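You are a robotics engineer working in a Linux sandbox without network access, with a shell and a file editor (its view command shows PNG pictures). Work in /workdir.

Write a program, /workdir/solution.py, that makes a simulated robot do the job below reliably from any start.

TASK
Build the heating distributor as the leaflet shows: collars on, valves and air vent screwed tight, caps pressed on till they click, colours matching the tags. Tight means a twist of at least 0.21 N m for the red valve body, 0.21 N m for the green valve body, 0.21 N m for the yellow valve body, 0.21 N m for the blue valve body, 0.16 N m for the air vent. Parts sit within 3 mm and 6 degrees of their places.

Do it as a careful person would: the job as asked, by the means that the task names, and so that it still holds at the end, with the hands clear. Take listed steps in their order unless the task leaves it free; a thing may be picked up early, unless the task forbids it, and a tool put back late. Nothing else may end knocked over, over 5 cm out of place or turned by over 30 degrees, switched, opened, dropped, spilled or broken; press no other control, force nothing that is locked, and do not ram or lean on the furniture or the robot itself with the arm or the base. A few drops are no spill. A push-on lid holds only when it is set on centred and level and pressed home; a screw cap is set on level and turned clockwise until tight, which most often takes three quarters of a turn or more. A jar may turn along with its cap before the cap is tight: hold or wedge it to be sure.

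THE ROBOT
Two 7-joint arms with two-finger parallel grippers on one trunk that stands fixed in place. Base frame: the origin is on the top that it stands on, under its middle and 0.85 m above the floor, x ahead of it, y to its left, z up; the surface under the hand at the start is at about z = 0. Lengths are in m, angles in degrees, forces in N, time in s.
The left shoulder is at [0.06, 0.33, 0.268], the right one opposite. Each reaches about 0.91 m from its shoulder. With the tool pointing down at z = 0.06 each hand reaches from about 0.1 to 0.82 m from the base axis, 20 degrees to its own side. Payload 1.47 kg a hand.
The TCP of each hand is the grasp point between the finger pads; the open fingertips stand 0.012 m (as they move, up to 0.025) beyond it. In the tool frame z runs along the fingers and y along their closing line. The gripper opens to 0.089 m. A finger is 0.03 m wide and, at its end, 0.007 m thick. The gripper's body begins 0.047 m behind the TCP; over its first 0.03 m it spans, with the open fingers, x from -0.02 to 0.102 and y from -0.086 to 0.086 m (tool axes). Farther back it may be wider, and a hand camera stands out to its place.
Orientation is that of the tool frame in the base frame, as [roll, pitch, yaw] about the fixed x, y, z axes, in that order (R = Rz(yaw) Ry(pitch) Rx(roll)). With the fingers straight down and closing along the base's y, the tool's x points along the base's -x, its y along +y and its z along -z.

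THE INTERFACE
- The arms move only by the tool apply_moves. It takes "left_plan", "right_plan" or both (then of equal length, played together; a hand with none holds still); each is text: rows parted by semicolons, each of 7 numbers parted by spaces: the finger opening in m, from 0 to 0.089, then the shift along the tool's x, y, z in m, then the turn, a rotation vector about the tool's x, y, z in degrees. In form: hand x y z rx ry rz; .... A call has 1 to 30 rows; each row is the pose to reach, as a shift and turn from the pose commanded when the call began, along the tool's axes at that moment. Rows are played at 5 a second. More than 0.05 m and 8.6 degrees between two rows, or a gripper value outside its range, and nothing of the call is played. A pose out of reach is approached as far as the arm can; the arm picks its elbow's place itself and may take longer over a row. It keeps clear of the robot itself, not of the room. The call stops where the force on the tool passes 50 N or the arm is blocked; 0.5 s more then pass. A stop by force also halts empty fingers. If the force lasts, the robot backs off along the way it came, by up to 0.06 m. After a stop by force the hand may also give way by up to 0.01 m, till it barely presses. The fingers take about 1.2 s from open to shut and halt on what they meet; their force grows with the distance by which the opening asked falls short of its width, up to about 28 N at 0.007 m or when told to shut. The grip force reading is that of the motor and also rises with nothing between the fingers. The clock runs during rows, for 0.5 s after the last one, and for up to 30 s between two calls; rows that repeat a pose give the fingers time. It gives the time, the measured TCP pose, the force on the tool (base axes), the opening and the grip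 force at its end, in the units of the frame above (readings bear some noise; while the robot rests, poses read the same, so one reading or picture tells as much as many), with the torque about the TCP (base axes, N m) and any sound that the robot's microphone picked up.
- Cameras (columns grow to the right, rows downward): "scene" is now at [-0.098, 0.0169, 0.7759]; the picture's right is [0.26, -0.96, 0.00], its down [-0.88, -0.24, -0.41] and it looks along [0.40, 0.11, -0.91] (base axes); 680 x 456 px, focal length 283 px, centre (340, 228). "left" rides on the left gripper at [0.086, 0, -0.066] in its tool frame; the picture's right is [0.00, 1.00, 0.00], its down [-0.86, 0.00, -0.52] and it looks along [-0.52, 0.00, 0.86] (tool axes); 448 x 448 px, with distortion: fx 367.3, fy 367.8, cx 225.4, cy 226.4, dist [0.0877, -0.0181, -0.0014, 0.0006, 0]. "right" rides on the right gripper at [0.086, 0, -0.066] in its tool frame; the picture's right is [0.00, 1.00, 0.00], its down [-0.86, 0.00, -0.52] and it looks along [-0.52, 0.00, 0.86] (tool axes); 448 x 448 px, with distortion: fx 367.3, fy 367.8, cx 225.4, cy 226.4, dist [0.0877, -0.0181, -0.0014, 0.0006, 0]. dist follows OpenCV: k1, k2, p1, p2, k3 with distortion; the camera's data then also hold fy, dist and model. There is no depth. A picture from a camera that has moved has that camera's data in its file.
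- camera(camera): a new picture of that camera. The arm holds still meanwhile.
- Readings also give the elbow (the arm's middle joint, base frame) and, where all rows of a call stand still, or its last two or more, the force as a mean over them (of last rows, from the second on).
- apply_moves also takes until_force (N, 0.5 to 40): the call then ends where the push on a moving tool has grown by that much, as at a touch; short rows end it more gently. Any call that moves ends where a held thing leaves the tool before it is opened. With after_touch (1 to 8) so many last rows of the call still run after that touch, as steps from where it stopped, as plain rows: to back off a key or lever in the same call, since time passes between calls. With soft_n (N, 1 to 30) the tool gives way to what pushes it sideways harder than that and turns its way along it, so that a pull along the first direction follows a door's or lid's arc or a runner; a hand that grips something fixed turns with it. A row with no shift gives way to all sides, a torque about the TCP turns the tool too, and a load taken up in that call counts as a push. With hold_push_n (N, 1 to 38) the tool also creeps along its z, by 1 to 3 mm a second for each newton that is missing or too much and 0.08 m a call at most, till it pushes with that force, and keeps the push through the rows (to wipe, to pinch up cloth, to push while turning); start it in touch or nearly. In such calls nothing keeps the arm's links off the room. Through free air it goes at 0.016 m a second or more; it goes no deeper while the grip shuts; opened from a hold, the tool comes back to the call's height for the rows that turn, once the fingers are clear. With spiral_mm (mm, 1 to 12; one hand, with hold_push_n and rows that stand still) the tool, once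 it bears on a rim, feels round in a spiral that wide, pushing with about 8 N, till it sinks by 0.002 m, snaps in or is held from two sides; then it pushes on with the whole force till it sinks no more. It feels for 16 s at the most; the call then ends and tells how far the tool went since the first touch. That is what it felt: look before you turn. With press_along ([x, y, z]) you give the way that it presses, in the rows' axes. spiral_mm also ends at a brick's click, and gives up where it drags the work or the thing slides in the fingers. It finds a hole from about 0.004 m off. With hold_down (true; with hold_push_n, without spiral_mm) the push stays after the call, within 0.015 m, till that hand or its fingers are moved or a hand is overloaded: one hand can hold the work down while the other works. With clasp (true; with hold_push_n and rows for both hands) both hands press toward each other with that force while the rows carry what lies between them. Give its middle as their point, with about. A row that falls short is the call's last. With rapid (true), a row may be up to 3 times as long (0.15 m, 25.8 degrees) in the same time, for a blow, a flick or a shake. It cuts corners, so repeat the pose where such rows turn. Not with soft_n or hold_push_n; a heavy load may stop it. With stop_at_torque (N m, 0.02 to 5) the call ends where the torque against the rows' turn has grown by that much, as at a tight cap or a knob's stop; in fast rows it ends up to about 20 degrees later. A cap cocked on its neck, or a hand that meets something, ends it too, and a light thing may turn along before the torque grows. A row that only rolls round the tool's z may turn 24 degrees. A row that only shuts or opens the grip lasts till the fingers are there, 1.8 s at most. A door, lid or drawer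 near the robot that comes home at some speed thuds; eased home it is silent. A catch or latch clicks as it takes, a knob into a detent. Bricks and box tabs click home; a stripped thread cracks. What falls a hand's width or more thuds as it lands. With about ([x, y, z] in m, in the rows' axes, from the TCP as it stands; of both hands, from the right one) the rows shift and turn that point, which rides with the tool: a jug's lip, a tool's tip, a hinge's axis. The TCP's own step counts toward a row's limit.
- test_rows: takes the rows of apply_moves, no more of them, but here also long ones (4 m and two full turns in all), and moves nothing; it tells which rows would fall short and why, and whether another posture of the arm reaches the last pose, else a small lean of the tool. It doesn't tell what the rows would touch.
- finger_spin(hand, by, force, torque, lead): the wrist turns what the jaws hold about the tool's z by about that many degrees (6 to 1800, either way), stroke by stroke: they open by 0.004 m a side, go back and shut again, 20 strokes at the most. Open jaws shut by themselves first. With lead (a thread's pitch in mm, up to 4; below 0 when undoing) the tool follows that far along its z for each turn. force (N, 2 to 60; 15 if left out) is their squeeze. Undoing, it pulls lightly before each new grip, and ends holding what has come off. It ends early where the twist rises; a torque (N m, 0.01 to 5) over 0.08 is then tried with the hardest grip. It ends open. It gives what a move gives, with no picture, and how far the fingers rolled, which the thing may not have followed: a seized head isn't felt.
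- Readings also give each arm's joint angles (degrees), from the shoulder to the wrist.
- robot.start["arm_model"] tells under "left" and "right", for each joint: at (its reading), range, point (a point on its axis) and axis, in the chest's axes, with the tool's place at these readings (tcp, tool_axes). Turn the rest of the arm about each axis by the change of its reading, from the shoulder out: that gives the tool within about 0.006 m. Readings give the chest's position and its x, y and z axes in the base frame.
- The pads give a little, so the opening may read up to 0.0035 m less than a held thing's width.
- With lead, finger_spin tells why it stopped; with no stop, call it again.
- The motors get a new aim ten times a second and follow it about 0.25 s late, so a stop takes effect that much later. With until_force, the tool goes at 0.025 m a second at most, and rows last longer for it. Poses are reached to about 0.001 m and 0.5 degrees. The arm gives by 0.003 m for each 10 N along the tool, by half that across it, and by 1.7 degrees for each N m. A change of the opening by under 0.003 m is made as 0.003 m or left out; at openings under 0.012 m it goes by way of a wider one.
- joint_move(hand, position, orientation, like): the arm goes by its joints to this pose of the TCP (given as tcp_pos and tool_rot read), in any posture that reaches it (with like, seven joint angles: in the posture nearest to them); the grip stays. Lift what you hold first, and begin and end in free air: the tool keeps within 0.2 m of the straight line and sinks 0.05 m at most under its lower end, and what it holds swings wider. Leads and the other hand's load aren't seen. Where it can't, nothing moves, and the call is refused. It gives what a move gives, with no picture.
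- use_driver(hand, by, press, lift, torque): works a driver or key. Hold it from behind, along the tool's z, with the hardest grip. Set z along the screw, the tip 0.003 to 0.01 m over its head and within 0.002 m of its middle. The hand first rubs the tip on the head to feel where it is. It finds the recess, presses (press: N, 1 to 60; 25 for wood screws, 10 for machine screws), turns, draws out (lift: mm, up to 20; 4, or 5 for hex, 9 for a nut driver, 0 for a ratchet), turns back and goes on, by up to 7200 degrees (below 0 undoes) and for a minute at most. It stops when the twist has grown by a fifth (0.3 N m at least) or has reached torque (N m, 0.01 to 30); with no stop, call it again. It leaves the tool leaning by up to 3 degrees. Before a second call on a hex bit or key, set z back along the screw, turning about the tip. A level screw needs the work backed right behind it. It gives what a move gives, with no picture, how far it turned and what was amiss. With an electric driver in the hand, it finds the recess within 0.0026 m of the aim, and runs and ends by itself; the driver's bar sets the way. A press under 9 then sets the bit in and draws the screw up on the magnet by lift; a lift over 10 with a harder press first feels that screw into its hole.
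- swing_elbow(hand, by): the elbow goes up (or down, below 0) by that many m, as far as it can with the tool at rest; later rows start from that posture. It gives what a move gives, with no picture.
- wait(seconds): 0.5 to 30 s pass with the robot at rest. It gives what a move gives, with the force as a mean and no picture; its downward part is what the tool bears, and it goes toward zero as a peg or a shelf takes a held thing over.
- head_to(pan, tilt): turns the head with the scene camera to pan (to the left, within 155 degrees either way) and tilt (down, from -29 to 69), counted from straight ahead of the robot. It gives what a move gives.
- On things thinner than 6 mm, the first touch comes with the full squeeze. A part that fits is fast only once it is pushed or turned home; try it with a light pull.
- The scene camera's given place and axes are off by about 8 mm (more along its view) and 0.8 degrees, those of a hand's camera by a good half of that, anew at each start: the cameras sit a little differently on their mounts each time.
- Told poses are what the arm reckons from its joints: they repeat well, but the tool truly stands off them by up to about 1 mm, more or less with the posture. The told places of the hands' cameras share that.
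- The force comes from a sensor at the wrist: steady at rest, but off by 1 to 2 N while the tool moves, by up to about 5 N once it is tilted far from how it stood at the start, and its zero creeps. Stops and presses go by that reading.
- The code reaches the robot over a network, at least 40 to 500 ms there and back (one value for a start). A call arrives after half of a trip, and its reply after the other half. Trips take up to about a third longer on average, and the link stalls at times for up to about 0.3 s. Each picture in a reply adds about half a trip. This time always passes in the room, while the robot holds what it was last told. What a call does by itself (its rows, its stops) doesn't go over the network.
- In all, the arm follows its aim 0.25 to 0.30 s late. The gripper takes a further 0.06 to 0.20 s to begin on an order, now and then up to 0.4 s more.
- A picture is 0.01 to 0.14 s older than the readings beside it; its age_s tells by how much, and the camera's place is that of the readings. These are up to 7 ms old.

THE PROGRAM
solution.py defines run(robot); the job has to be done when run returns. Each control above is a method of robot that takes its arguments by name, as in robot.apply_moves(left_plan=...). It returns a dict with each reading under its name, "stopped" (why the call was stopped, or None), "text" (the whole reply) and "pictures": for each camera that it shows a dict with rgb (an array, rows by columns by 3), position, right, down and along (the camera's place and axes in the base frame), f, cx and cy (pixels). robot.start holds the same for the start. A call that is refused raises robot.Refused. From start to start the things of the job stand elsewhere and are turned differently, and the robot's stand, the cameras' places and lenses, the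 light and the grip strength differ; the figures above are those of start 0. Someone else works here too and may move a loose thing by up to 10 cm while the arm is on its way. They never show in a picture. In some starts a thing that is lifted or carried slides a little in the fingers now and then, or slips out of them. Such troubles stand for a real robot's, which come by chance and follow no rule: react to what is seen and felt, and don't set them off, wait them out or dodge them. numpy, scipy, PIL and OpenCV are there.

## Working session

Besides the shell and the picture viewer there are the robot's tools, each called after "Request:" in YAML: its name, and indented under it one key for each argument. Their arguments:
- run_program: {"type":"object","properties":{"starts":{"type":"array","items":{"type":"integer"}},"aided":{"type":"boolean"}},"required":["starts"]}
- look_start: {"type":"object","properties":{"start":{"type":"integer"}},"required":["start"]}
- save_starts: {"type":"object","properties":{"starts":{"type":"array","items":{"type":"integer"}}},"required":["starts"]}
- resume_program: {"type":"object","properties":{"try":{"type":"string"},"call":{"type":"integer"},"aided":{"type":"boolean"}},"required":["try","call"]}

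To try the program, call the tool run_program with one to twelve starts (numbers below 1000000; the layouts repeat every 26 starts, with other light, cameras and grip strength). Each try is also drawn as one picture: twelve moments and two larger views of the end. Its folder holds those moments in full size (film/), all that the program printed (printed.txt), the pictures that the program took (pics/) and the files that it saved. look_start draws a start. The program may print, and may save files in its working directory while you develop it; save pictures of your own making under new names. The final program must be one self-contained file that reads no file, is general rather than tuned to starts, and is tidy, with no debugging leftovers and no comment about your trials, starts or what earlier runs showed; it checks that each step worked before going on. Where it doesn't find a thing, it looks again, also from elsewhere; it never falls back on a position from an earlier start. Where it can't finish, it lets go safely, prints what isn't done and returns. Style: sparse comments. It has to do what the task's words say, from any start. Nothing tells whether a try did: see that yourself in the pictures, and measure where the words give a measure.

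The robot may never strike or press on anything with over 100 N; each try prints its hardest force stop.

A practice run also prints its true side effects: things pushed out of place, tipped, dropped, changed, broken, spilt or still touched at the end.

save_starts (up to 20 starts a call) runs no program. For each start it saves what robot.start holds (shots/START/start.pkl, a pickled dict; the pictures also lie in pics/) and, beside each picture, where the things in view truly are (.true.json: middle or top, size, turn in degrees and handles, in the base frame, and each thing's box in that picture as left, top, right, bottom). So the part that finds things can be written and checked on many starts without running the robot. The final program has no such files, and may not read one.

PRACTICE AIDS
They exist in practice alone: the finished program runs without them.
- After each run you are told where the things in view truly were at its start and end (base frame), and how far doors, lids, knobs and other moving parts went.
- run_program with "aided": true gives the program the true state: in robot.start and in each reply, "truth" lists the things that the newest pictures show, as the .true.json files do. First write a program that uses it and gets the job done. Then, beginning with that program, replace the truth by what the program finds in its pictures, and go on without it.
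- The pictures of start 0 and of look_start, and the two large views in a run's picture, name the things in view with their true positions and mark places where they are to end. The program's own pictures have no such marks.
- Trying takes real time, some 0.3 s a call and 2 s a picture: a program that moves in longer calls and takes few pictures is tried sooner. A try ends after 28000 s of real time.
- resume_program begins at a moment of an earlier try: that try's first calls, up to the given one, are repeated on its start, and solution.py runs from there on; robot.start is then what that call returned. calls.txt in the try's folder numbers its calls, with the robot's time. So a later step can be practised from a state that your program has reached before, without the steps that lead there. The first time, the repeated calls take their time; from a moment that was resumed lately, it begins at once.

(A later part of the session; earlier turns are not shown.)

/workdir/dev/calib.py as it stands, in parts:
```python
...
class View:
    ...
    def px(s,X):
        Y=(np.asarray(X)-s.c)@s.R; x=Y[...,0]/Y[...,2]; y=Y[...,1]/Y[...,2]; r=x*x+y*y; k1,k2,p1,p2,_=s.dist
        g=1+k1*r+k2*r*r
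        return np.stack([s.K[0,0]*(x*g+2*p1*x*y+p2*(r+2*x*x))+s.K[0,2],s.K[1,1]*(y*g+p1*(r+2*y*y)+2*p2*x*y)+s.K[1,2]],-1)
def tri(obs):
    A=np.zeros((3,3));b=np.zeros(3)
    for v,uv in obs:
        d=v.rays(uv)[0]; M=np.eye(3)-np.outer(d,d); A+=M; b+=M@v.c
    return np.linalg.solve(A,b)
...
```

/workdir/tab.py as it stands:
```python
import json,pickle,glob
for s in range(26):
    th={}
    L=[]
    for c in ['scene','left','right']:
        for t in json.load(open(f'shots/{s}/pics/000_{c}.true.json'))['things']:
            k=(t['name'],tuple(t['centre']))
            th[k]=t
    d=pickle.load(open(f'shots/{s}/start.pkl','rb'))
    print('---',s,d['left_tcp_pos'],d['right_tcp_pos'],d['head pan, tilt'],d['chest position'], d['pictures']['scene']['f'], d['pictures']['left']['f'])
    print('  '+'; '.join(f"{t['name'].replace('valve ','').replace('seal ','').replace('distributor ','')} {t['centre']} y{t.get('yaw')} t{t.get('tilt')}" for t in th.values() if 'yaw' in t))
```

View /tmp/m.png

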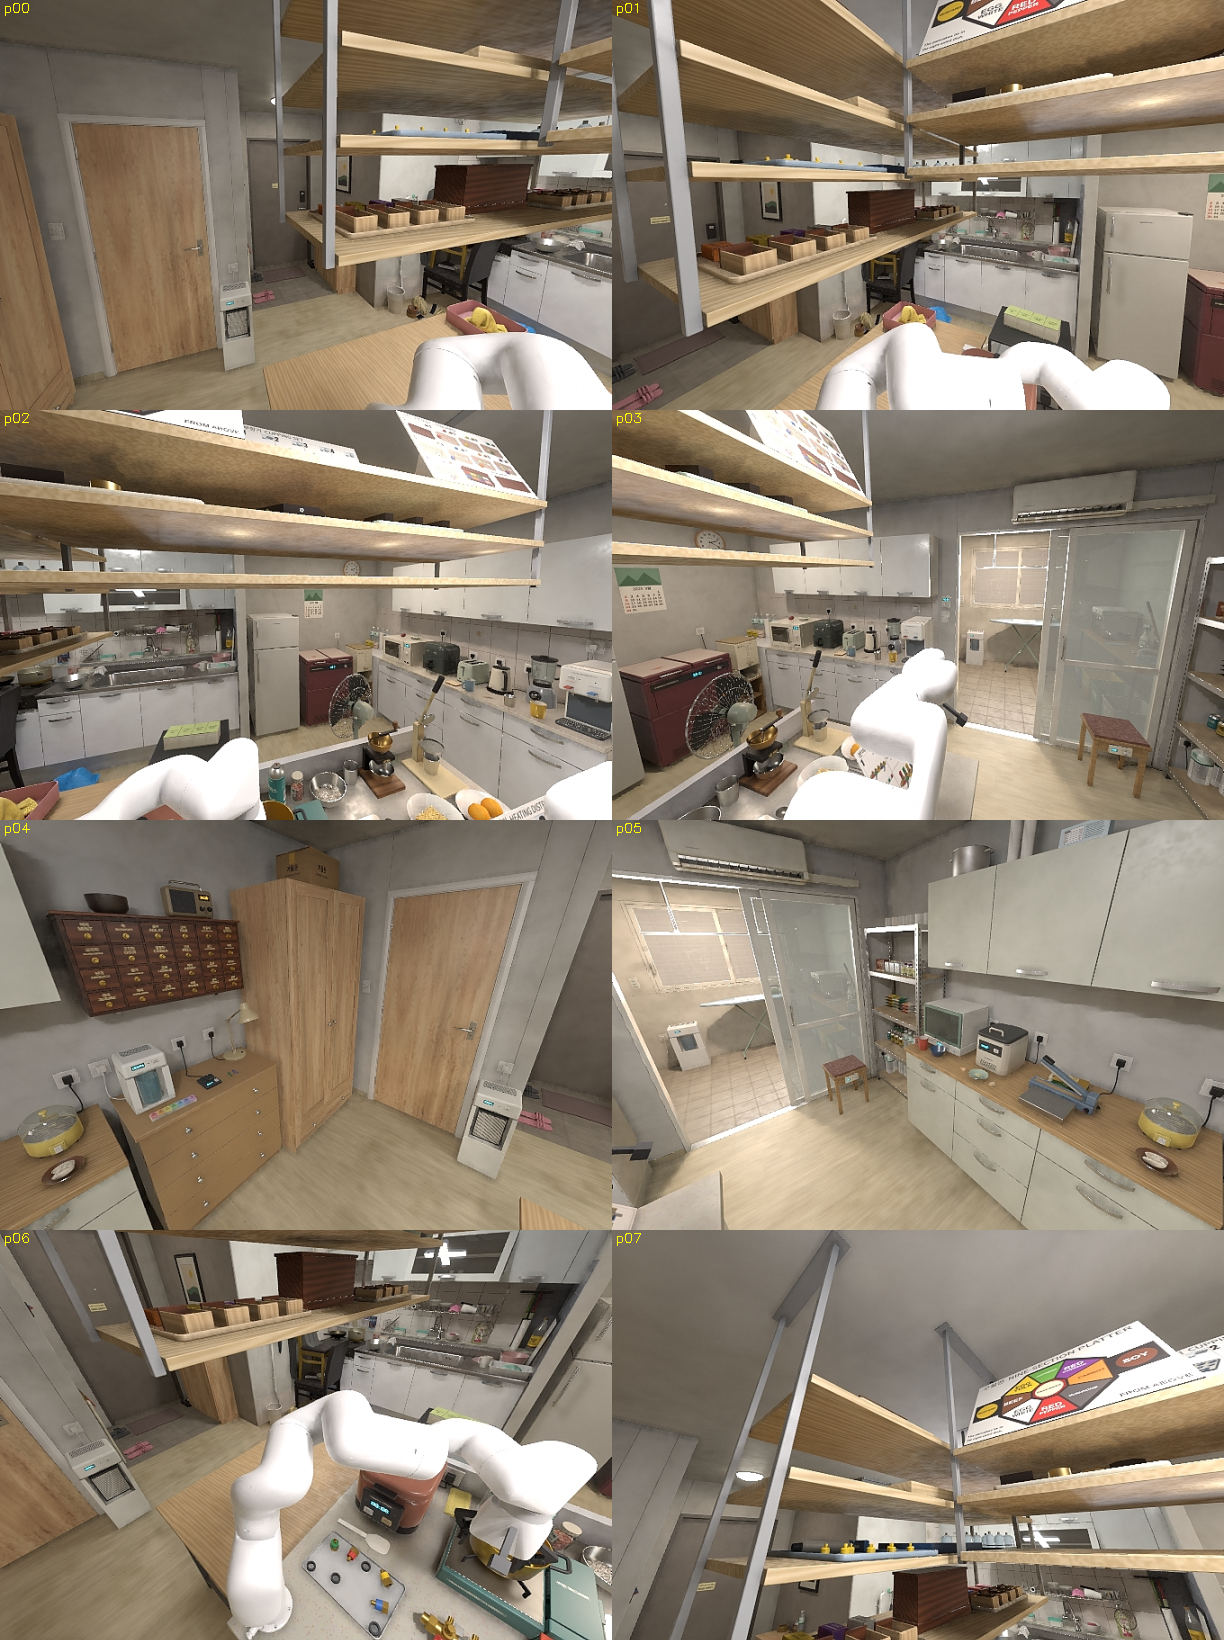

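Request:
run_program:
  starts: [13]
  aided: true

```text
start 13: the program ran to its end; ended at 21 s after 16 calls; force stops 0; side effects: none; picture: runs/014_start13/film.png
truly, at the start (base frame, m): distributor bar middle [0.323, 0.349, 0.044], turned -79.0 degrees; seal collar middle [0.22, 0.824, 0.009], turned 52.0 degrees; seal collar middle [0.238, 0.724, 0.009], turned -148.0 degrees; seal collar middle [0.216, 0.664, 0.009], turned -139.0 degrees; seal collar middle [0.218, 0.612, 0.009], turned -96.0 degrees; red valve body middle [0.318, 0.675, 0.018], turned -36.0 degrees; red valve cap middle [0.227, 0.128, 0.017], turned 167.0 degrees; green valve body middle [0.32, 0.803, 0.028], turned -96.0 degrees; green valve cap middle [0.326, -0.009, 0.017], turned -134.0 degrees; yellow valve body middle [0.297, 0.603, 0.028], turned -96.0 degrees; yellow valve cap middle [0.271, 0.081, 0.017], turned -2.0 degrees; blue valve body middle [0.312, 0.737, 0.028], turned -96.0 degrees; blue valve cap middle [0.269, -0.102, 0.017], turned 12.0 degrees; air vent middle [0.321, 0.102, 0.019], turned -82.0 degrees; kitchen scale tare button middle [0.454, -0.04, 0.019], slid to -0.0 (shut 0.0, open 0.002); canister cover middle [0.598, 0.18, 0.083], turned to -0.0 degrees (shut 0.0, open 88.0)
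truly, at the end (base frame, m): distributor bar middle [0.323, 0.349, 0.044], turned -79.0 degrees; seal collar middle [0.22, 0.824, 0.009], turned 52.0 degrees; seal collar middle [0.238, 0.724, 0.009], turned -148.0 degrees; seal collar middle [0.216, 0.664, 0.009], turned -139.0 degrees; seal collar middle [0.218, 0.612, 0.009], turned -96.0 degrees; red valve body middle [0.318, 0.675, 0.018], turned -36.0 degrees; green valve body middle [0.32, 0.803, 0.028], turned -96.0 degrees; yellow valve body middle [0.297, 0.603, 0.028], turned -96.0 degrees; blue valve body middle [0.312, 0.737, 0.028], turned -96.0 degrees; kitchen scale tare button middle [0.454, -0.04, 0.019], slid to -0.0 (shut 0.0, open 0.002); canister cover middle [0.598, 0.18, 0.083], turned to -0.0 degrees (shut 0.0, open 88.0); camping stove knob middle [0.435, 0.18, 0.05], turned to 0.0 degrees (shut 0.0, open 150.0); kitchen scale middle [0.54, 0.015, 0.009], turned -90.0 degrees; small grey tray middle [0.269, 0.708, 0.006], turned -96.0 degrees; spoon middle [0.52, -0.105, 0.003], turned 2.0 degrees; noodle block middle [0.52, -0.23, 0.041], turned -80.0 degrees
truly, parts that move: kitchen scale tare button slides from 0 (shut) to 2 (open) mm: -0 at the start, -0 to -0 on the way, -0 at the end; canister cover turns from 0 (shut) to 88 (open) degrees: -0 at the start, -0 to -0 on the way, -0 at the end; camping stove knob turns from 0 (shut) to 150 (open) degrees: 0 at the start, 0 to 0 on the way, 0 at the end
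```

```bash
cd /workdir; python tab.py | grep -o -E "^--- [0-9]+|noodle pot \[[^]]*\]|canister lever \[[^]]*\]" | tr '\n' ' ' | sed 's/---/\n/g'; python - <<'EOF'
import pickle,numpy as np,json,glob
for s in range(26):
    th={}
    for c in ['scene','left','right']:
        for t in json.load(open(f'shots/{s}/pics/000_{c}.true.json'))['things']: th[t['name']]=t
    d=pickle.load(open(f'shots/{s}/start.pkl','rb'))
    l=th.get('canister lever'); b=th.get('distributor bar')
    print(s,'lever',l and l['centre'],'bar',b and b['centre'],'L',d['left_tcp_pos'],'R',d['right_tcp_pos'],'chest',d['chest position'][2])
for p in pickle.load(open('runs/013_start2/pics.pkl','rb')): print(np.round(p['position'],3),p['f'])
EOF
```

```text
 0 
 1 
 2 noodle pot [0.58, -0.135, 0.151] 
 3 
 4 
 5 
 6 noodle pot [0.58, 0.065, 0.151] 
 7 noodle pot [0.58, 0.065, 0.151] 
 8 noodle pot [0.58, 0.065, 0.151] 
 9 noodle pot [0.58, 0.015, 0.151] 
 10 noodle pot [0.58, 0.165, 0.151] 
 11 
 12 noodle pot [0.58, 0.065, 0.151] 
 13 
 14 noodle pot [0.58, -0.035, 0.151] 
 15 noodle pot [0.58, -0.035, 0.151] 
 16 noodle pot [0.58, 0.115, 0.151] 
 17 
 18 
 19 
 20 noodle pot [0.58, -0.135, 0.151] 
 21 
 22 noodle pot [0.58, 0.065, 0.151] 
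 23 noodle pot [0.58, -0.035, 0.151] 
 24 noodle pot [0.58, 0.065, 0.151] 
 25 noodle pot [0.58, 0.115, 0.151] 0 lever [0.429, 0.037, 0.062] bar [0.233, 0.108, 0.044] L [0.1621, 0.7172, 0.321] R [0.5245, -0.0771, 0.3422] chest 0.2679
1 lever [0.429, -0.063, 0.062] bar [0.262, 0.067, 0.044] L [0.3404, 0.1936, 0.3534] R [0.3742, -0.1168, 0.37] chest 0.268
2 lever [0.429, -0.263, 0.062] bar [0.295, -0.17, 0.044] L [0.3873, -0.0566, 0.3027] R [0.0681, -0.7305, 0.3568] chest 0.2681
3 lever [0.429, -0.063, 0.062] bar [0.262, 0.03, 0.044] L [0.3644, 0.2858, 0.3432] R [0.4462, -0.1227, 0.2892] chest 0.2681
4 lever [0.429, -0.063, 0.062] bar [0.237, 0.043, 0.044] L [0.402, 0.2301, 0.3082] R [0.4435, -0.1328, 0.2753] chest 0.268
5 lever [0.429, -0.063, 0.062] bar [0.224, 0.055, 0.044] L [0.3936, 0.2434, 0.3572] R [0.374, -0.1156, 0.3778] chest 0.268
6 lever [0.429, -0.063, 0.062] bar [0.226, 0.045, 0.044] L [0.3621, 0.1502, 0.3161] R [0.3637, -0.1456, 0.3834] chest 0.268
7 lever [0.429, -0.063, 0.062] bar [0.248, 0.022, 0.044] L [0.3073, 0.2425, 0.3845] R [0.3894, -0.0407, 0.3223] chest 0.2679
8 lever None bar [0.206, 0.032, 0.044] L [0.4305, 0.247, 0.2806] R [0.3587, -0.1571, 0.3676] chest 0.268
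9 lever [0.429, -0.113, 0.062] bar [0.239, -0.02, 0.044] L [0.3798, 0.0937, 0.3212] R [0.3466, -0.1813, 0.3676] chest 0.268
10 lever [0.429, 0.037, 0.062] bar [0.234, 0.121, 0.044] L [0.1193, 0.7263, 0.2762] R [0.4627, -0.0235, 0.2974] chest 0.2681
11 lever [0.429, -0.163, 0.062] bar [0.27, -0.02, 0.044] L [0.385, 0.0723, 0.3788] R [0.3807, -0.2625, 0.3588] chest 0.2679
12 lever None bar [0.271, 0.075, 0.044] L [0.3935, 0.3611, 0.3076] R [0.4629, -0.0056, 0.3697] chest 0.2679
13 lever None bar [0.323, 0.349, 0.044] L [0.069, 0.7305, 0.3283] R [0.4627, 0.0051, 0.3714] chest 0.2682
14 lever None bar [0.217, -0.041, 0.044] L [0.4413, 0.1389, 0.2941] R [0.369, -0.2794, 0.3217] chest 0.268
15 lever [0.429, -0.163, 0.062] bar [0.25, -0.058, 0.044] L [0.4625, 0.0048, 0.299] R [0.3633, -0.2861, 0.3623] chest 0.2679
16 lever [0.429, -0.013, 0.062] bar [0.255, 0.066, 0.044] L [0.3692, 0.2787, 0.3214] R [0.3905, -0.0313, 0.3002] chest 0.2681
17 lever None bar [0.232, 0.116, 0.044] L [0.4518, 0.4394, 0.2834] R [0.4622, -0.0222, 0.3492] chest 0.2681
18 lever [0.429, -0.063, 0.062] bar [0.258, 0.04, 0.044] L [0.3439, 0.1872, 0.3471] R [0.3765, -0.107, 0.3118] chest 0.268
19 lever [0.429, 0.037, 0.062] bar [0.211, 0.107, 0.044] L [0.0883, 0.7299, 0.3217] R [0.4622, -0.0209, 0.3555] chest 0.2678
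20 lever [0.429, -0.263, 0.062] bar [0.238, -0.153, 0.044] L [0.3893, -0.0405, 0.3214] R [0.0688, -0.7305, 0.364] chest 0.268
21 lever None bar [0.277, -0.036, 0.044] L [0.4343, 0.1598, 0.3008] R [0.3783, -0.2672, 0.3534] chest 0.268
22 lever [0.429, -0.063, 0.062] bar [0.251, 0.062, 0.044] L [0.3634, 0.1473, 0.3148] R [0.3591, -0.1566, 0.3617] chest 0.2681
23 lever None bar [0.242, -0.016, 0.044] L [0.3869, 0.0629, 0.3] R [0.3515, -0.3013, 0.3645] chest 0.2681
24 lever [0.429, -0.063, 0.062] bar [0.267, 0.044, 0.044] L [0.4092, 0.2162, 0.2954] R [0.3744, -0.1117, 0.331] chest 0.268
25 lever [0.429, -0.013, 0.062] bar [0.352, 0.1, 0.044] L [0.1592, 0.7179, 0.369] R [0.4623, -0.0203, 0.3492] chest 0.268
[-0.125  0.097  0.864] 259.3
[-0.072  0.051  0.873] 259.3
[-0.064 -0.035  0.873] 259.3
[-0.125 -0.097  0.864] 259.3
[-0.226  0.079  0.846] 259.3
[-0.226 -0.079  0.846] 259.3
[-0.086  0.062  0.82 ] 259.3
[-0.098  0.052  0.922] 259.3
```

```bash
cd /workdir; python - <<'EOF'
import pickle,cv2,numpy as np
A=pickle.load(open('runs/013_start2/pics.pkl','rb'));B=pickle.load(open('runs/014_start13/pics.pkl','rb'))
M=np.vstack([np.hstack([A[i]['rgb'],B[i]['rgb']]) for i in (0,1,2)])
cv2.imwrite('/tmp/m.png',M[...,::-1]); print(M.shape)
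EOF
```

```text
(1368, 1360, 3)
```

View /tmp/m.png

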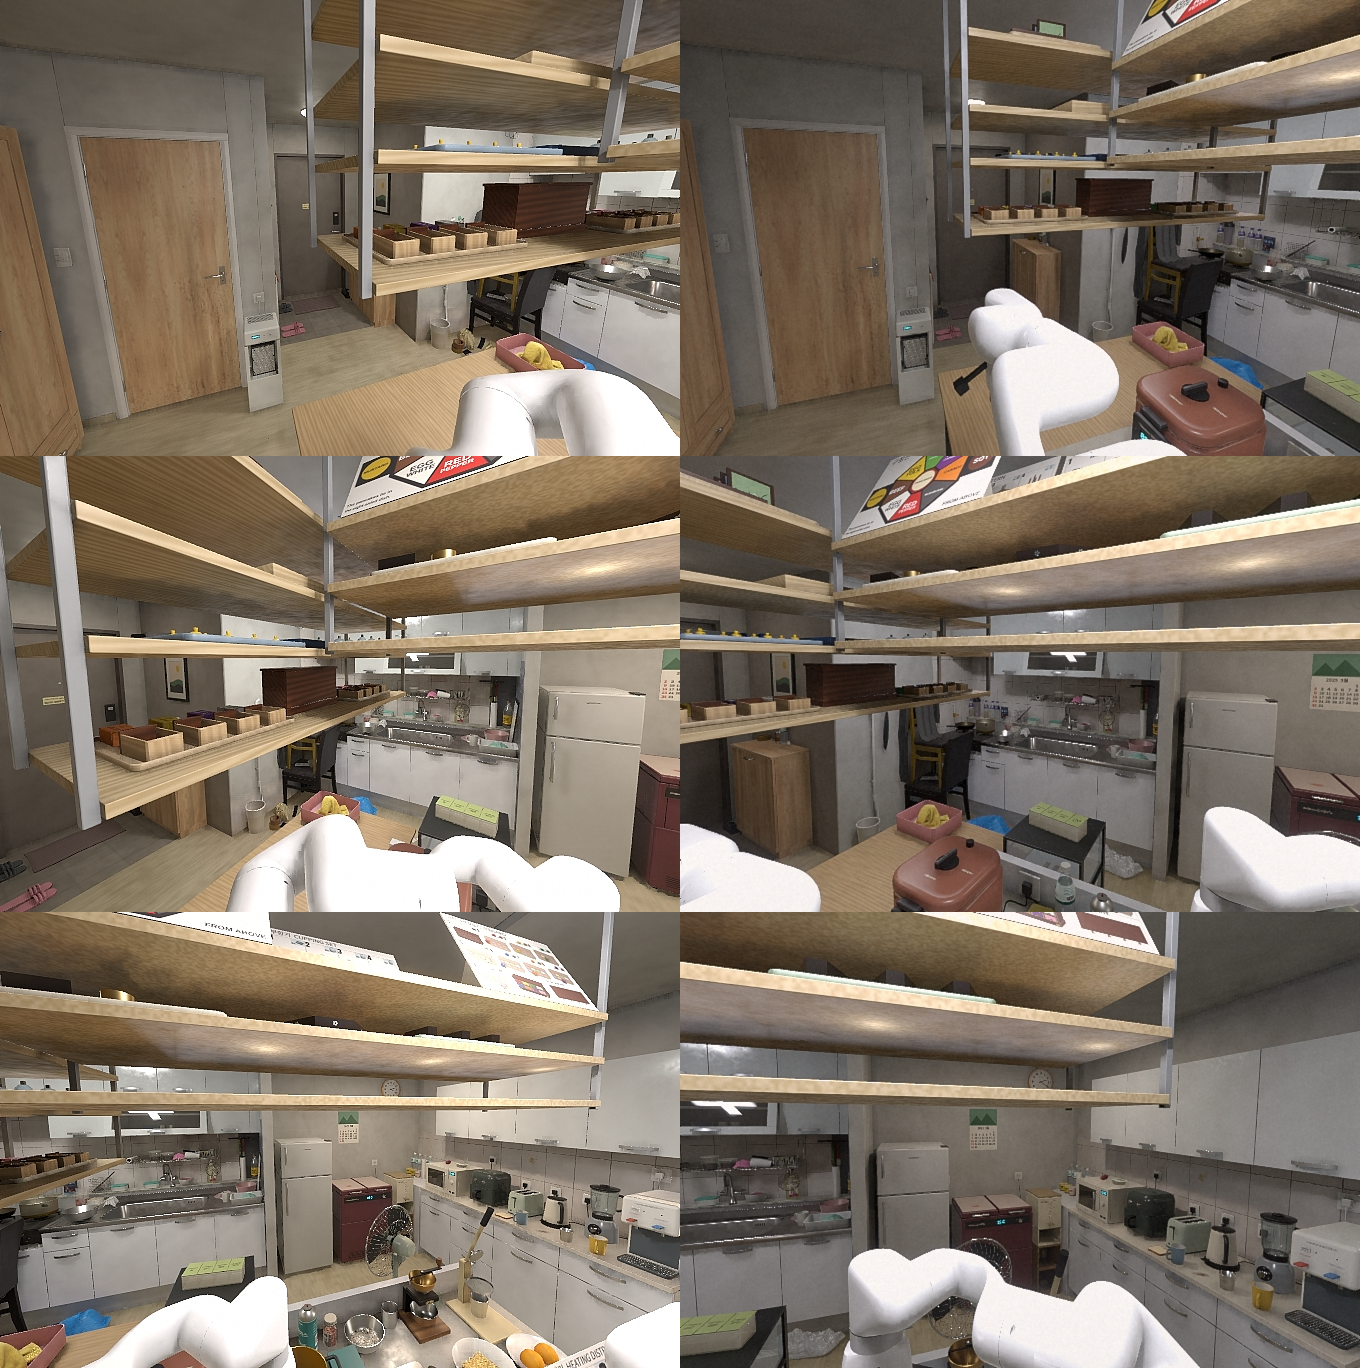

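```bash
cd /workdir; python - <<'EOF'
import sys; sys.path.insert(0,'dev')
from calib import *
A=[View(p) for p in pickle.load(open('runs/013_start2/pics.pkl','rb'))];B=[View(p) for p in pickle.load(open('runs/014_start13/pics.pkl','rb'))]
for v in A: v.c=v.c-np.array([0,-0.135,0])
for v in B: v.c=v.c-np.array([0,0.365,0])
for name,obs in dict(strap1=[(A[0],(367,297)),(A[1],(91,372)),(B[0],(288,236))],strap2=[(A[0],(314,246)),(A[1],(21,312)),(B[0],(271,220))],far=[(A[1],(403,241)),(B[1],(308,243))],
  frontL=[(A[1],(330,198)),(B[1],(160,198))],frontR=[(A[2],(594,196)),(B[2],(485,195))],corner=[(A[1],(105,362)),(A[0],(378,294)),(B[0],(292,235))]).items():
    X=tri(obs); print(name,X.round(3),[np.round(v.px(X)-uv,1).tolist() for v,uv in obs])
EOF
```

```text
strap1 [0.024 0.54  0.701] [[-2.1, 2.8], [4.9, -3.2], [-0.3, -0.9]]
strap2 [0.025 0.843 0.702] [[-1.4, 2.4], [2.4, -1.5], [0.3, -1.2]]
far [1.106 0.531 0.694] [[0.0, 3.4], [0.0, -3.5]]
frontL [0.407 0.488 0.884] [[0.1, 2.8], [-0.3, -2.4]]
frontR [ 0.393 -0.844  0.891] [[-0.1, 3.3], [-0.0, -5.3]]
corner [0.034 0.532 0.707] [[5.9, -1.3], [-3.7, 3.1], [0.2, -1.8]]
```

```bash
cd /workdir; python - <<'EOF'
import pickle,cv2,numpy as np,glob
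rows=[]
for r in ['runs/011_start3','runs/011_start7','runs/011_start11','runs/011_start20']:
    P=[p for p in pickle.load(open(r+'/pics.pkl','rb')) if p['tag']=='sweep']
    ims=[p['rgb'] for p in P][:5]
    ims=[ims[i] for i in (3,4,0,1)] if len(ims)==5 else ims[:4]
    rows.append(np.hstack(ims))
M=np.vstack(rows); M=cv2.resize(M,None,fx=0.85,fy=0.85,interpolation=cv2.INTER_AREA)
cv2.imwrite('/tmp/m.png',M[...,::-1]); print(M.shape)
EOF
```

```text
(1523, 1523, 3)
```

View /tmp/m.png

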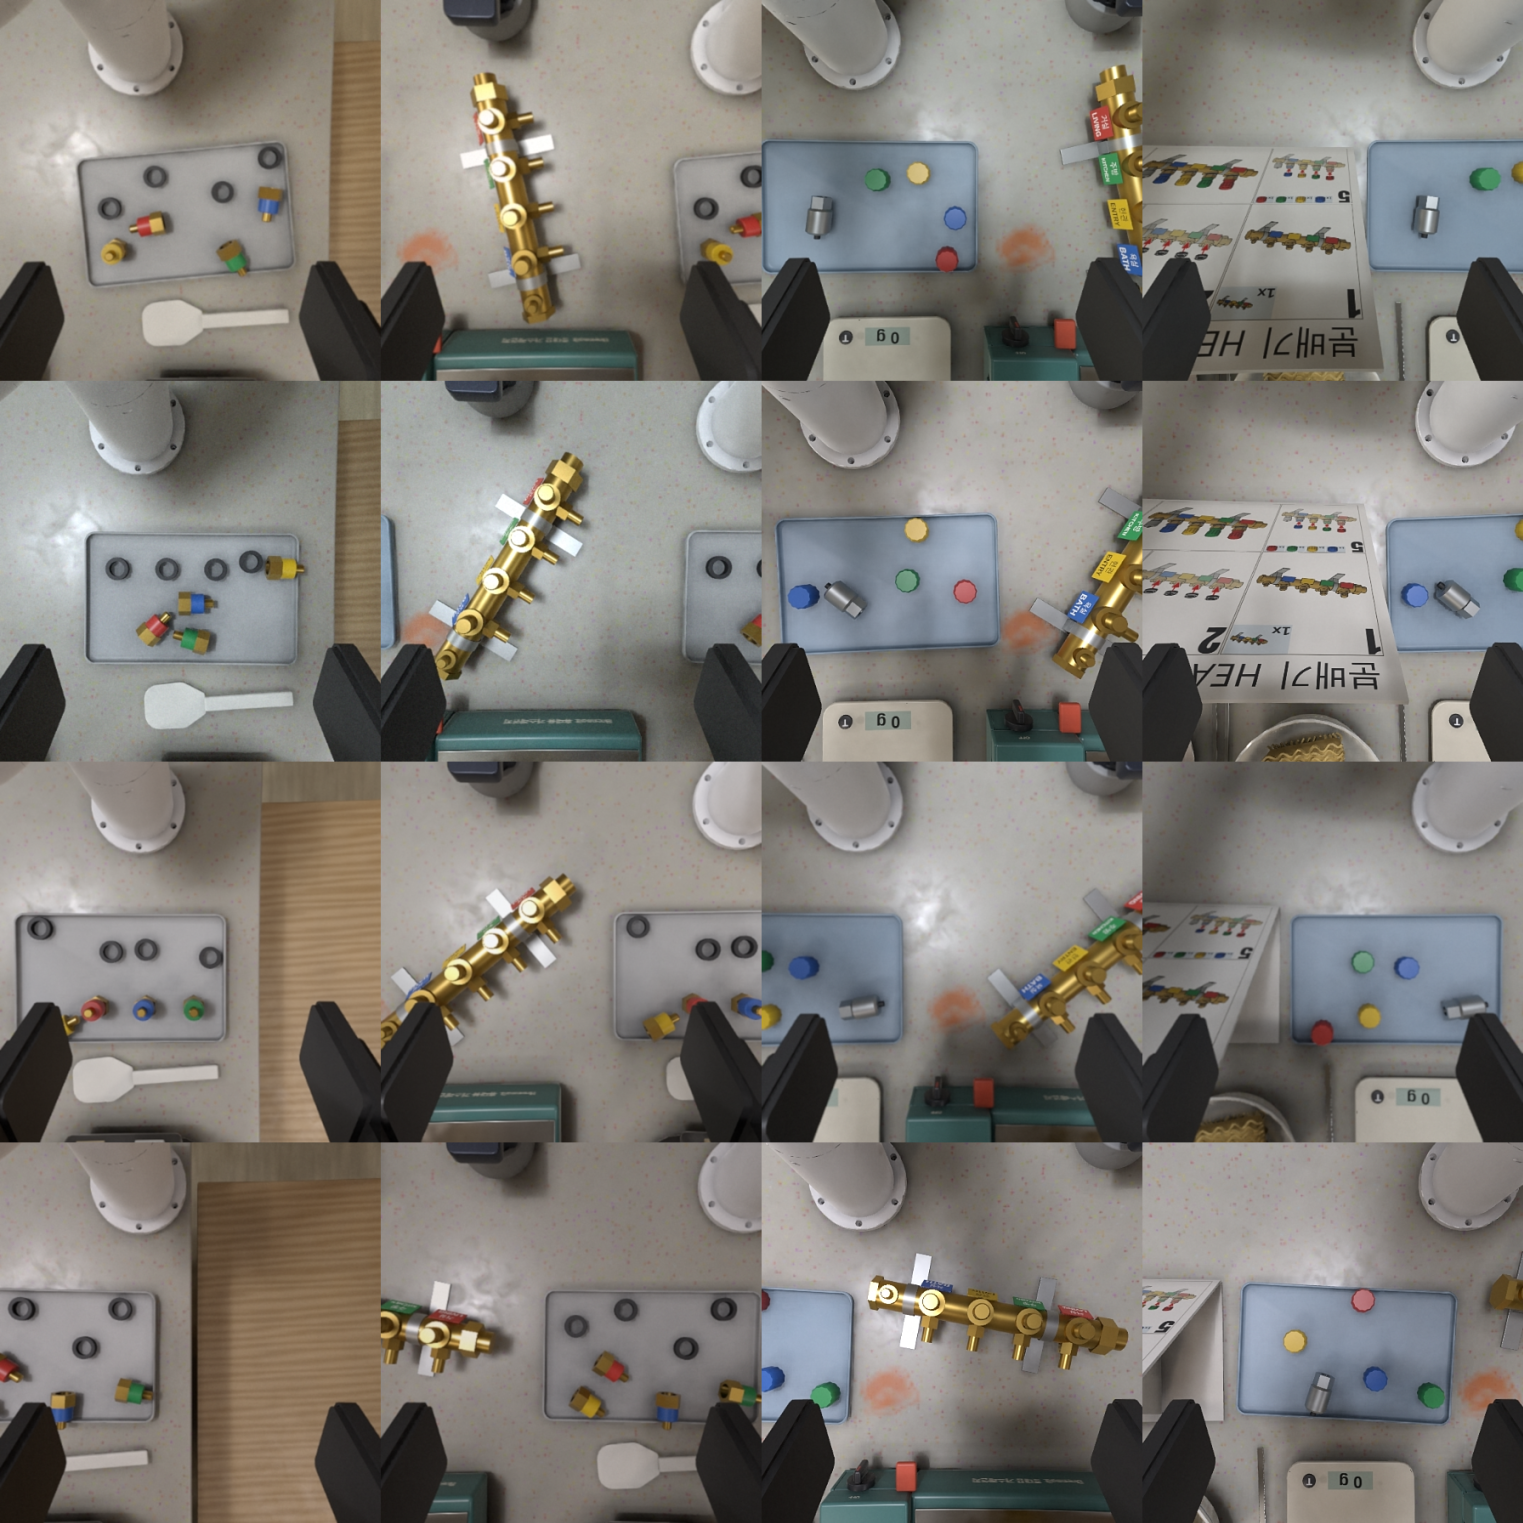

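```bash
cd /workdir; python - <<'EOF'
import pickle,cv2,numpy as np
P=pickle.load(open('runs/005_start1/pics.pkl','rb'))
print(P[0].keys())
P=[p for p in pickle.load(open('runs/011_start7/pics.pkl','rb')) if p['tag']=='bar']
M=np.vstack([np.hstack([cv2.resize(P[i]['rgb'][20:380],None,fx=1.7,fy=1.7,interpolation=cv2.INTER_CUBIC) for i in r]) for r in ((2,4),(9,10))])
cv2.imwrite('/tmp/m.png',M[...,::-1]); print(M.shape); print({k:v for k,v in P[0].items() if k not in('rgb','truth')})
EOF
```

```text
dict_keys(['position', 'right', 'down', 'along', 'f', 'cx', 'cy', 'fy', 'dist', 'model', 'age_s', 'rgb', 'tag', 'cam', 'truth', 'r'])
(1224, 1524, 3)
{'position': array([0.2348, 0.044 , 0.3433]), 'right': array([ 0.8545,  0.5195, -0.0012]), 'down': array([ 0.5176, -0.8511,  0.0884]), 'along': array([ 0.0449, -0.0761, -0.9961]), 'f': 367.3, 'cx': 225.4, 'cy': 226.4, 'fy': 367.8, 'dist': array([ 0.0877, -0.0181, -0.0014,  0.0006,  0.    ]), 'model': 'radial', 'age_s': 0.023, 'tag': 'bar', 'cam': 'left', 'tool': (array([0.2593, 0.003 , 0.2458]), array([[-0.46667445,  0.85435424, -0.22867835],
       [ 0.76453549,  0.51968169,  0.38133506],
       [ 0.44463518,  0.00312662, -0.8957063 ]])), 'q': array([  -9.3,   15.8,   75.1,  106.4,  -10.9,   96. , -168.4])}
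```

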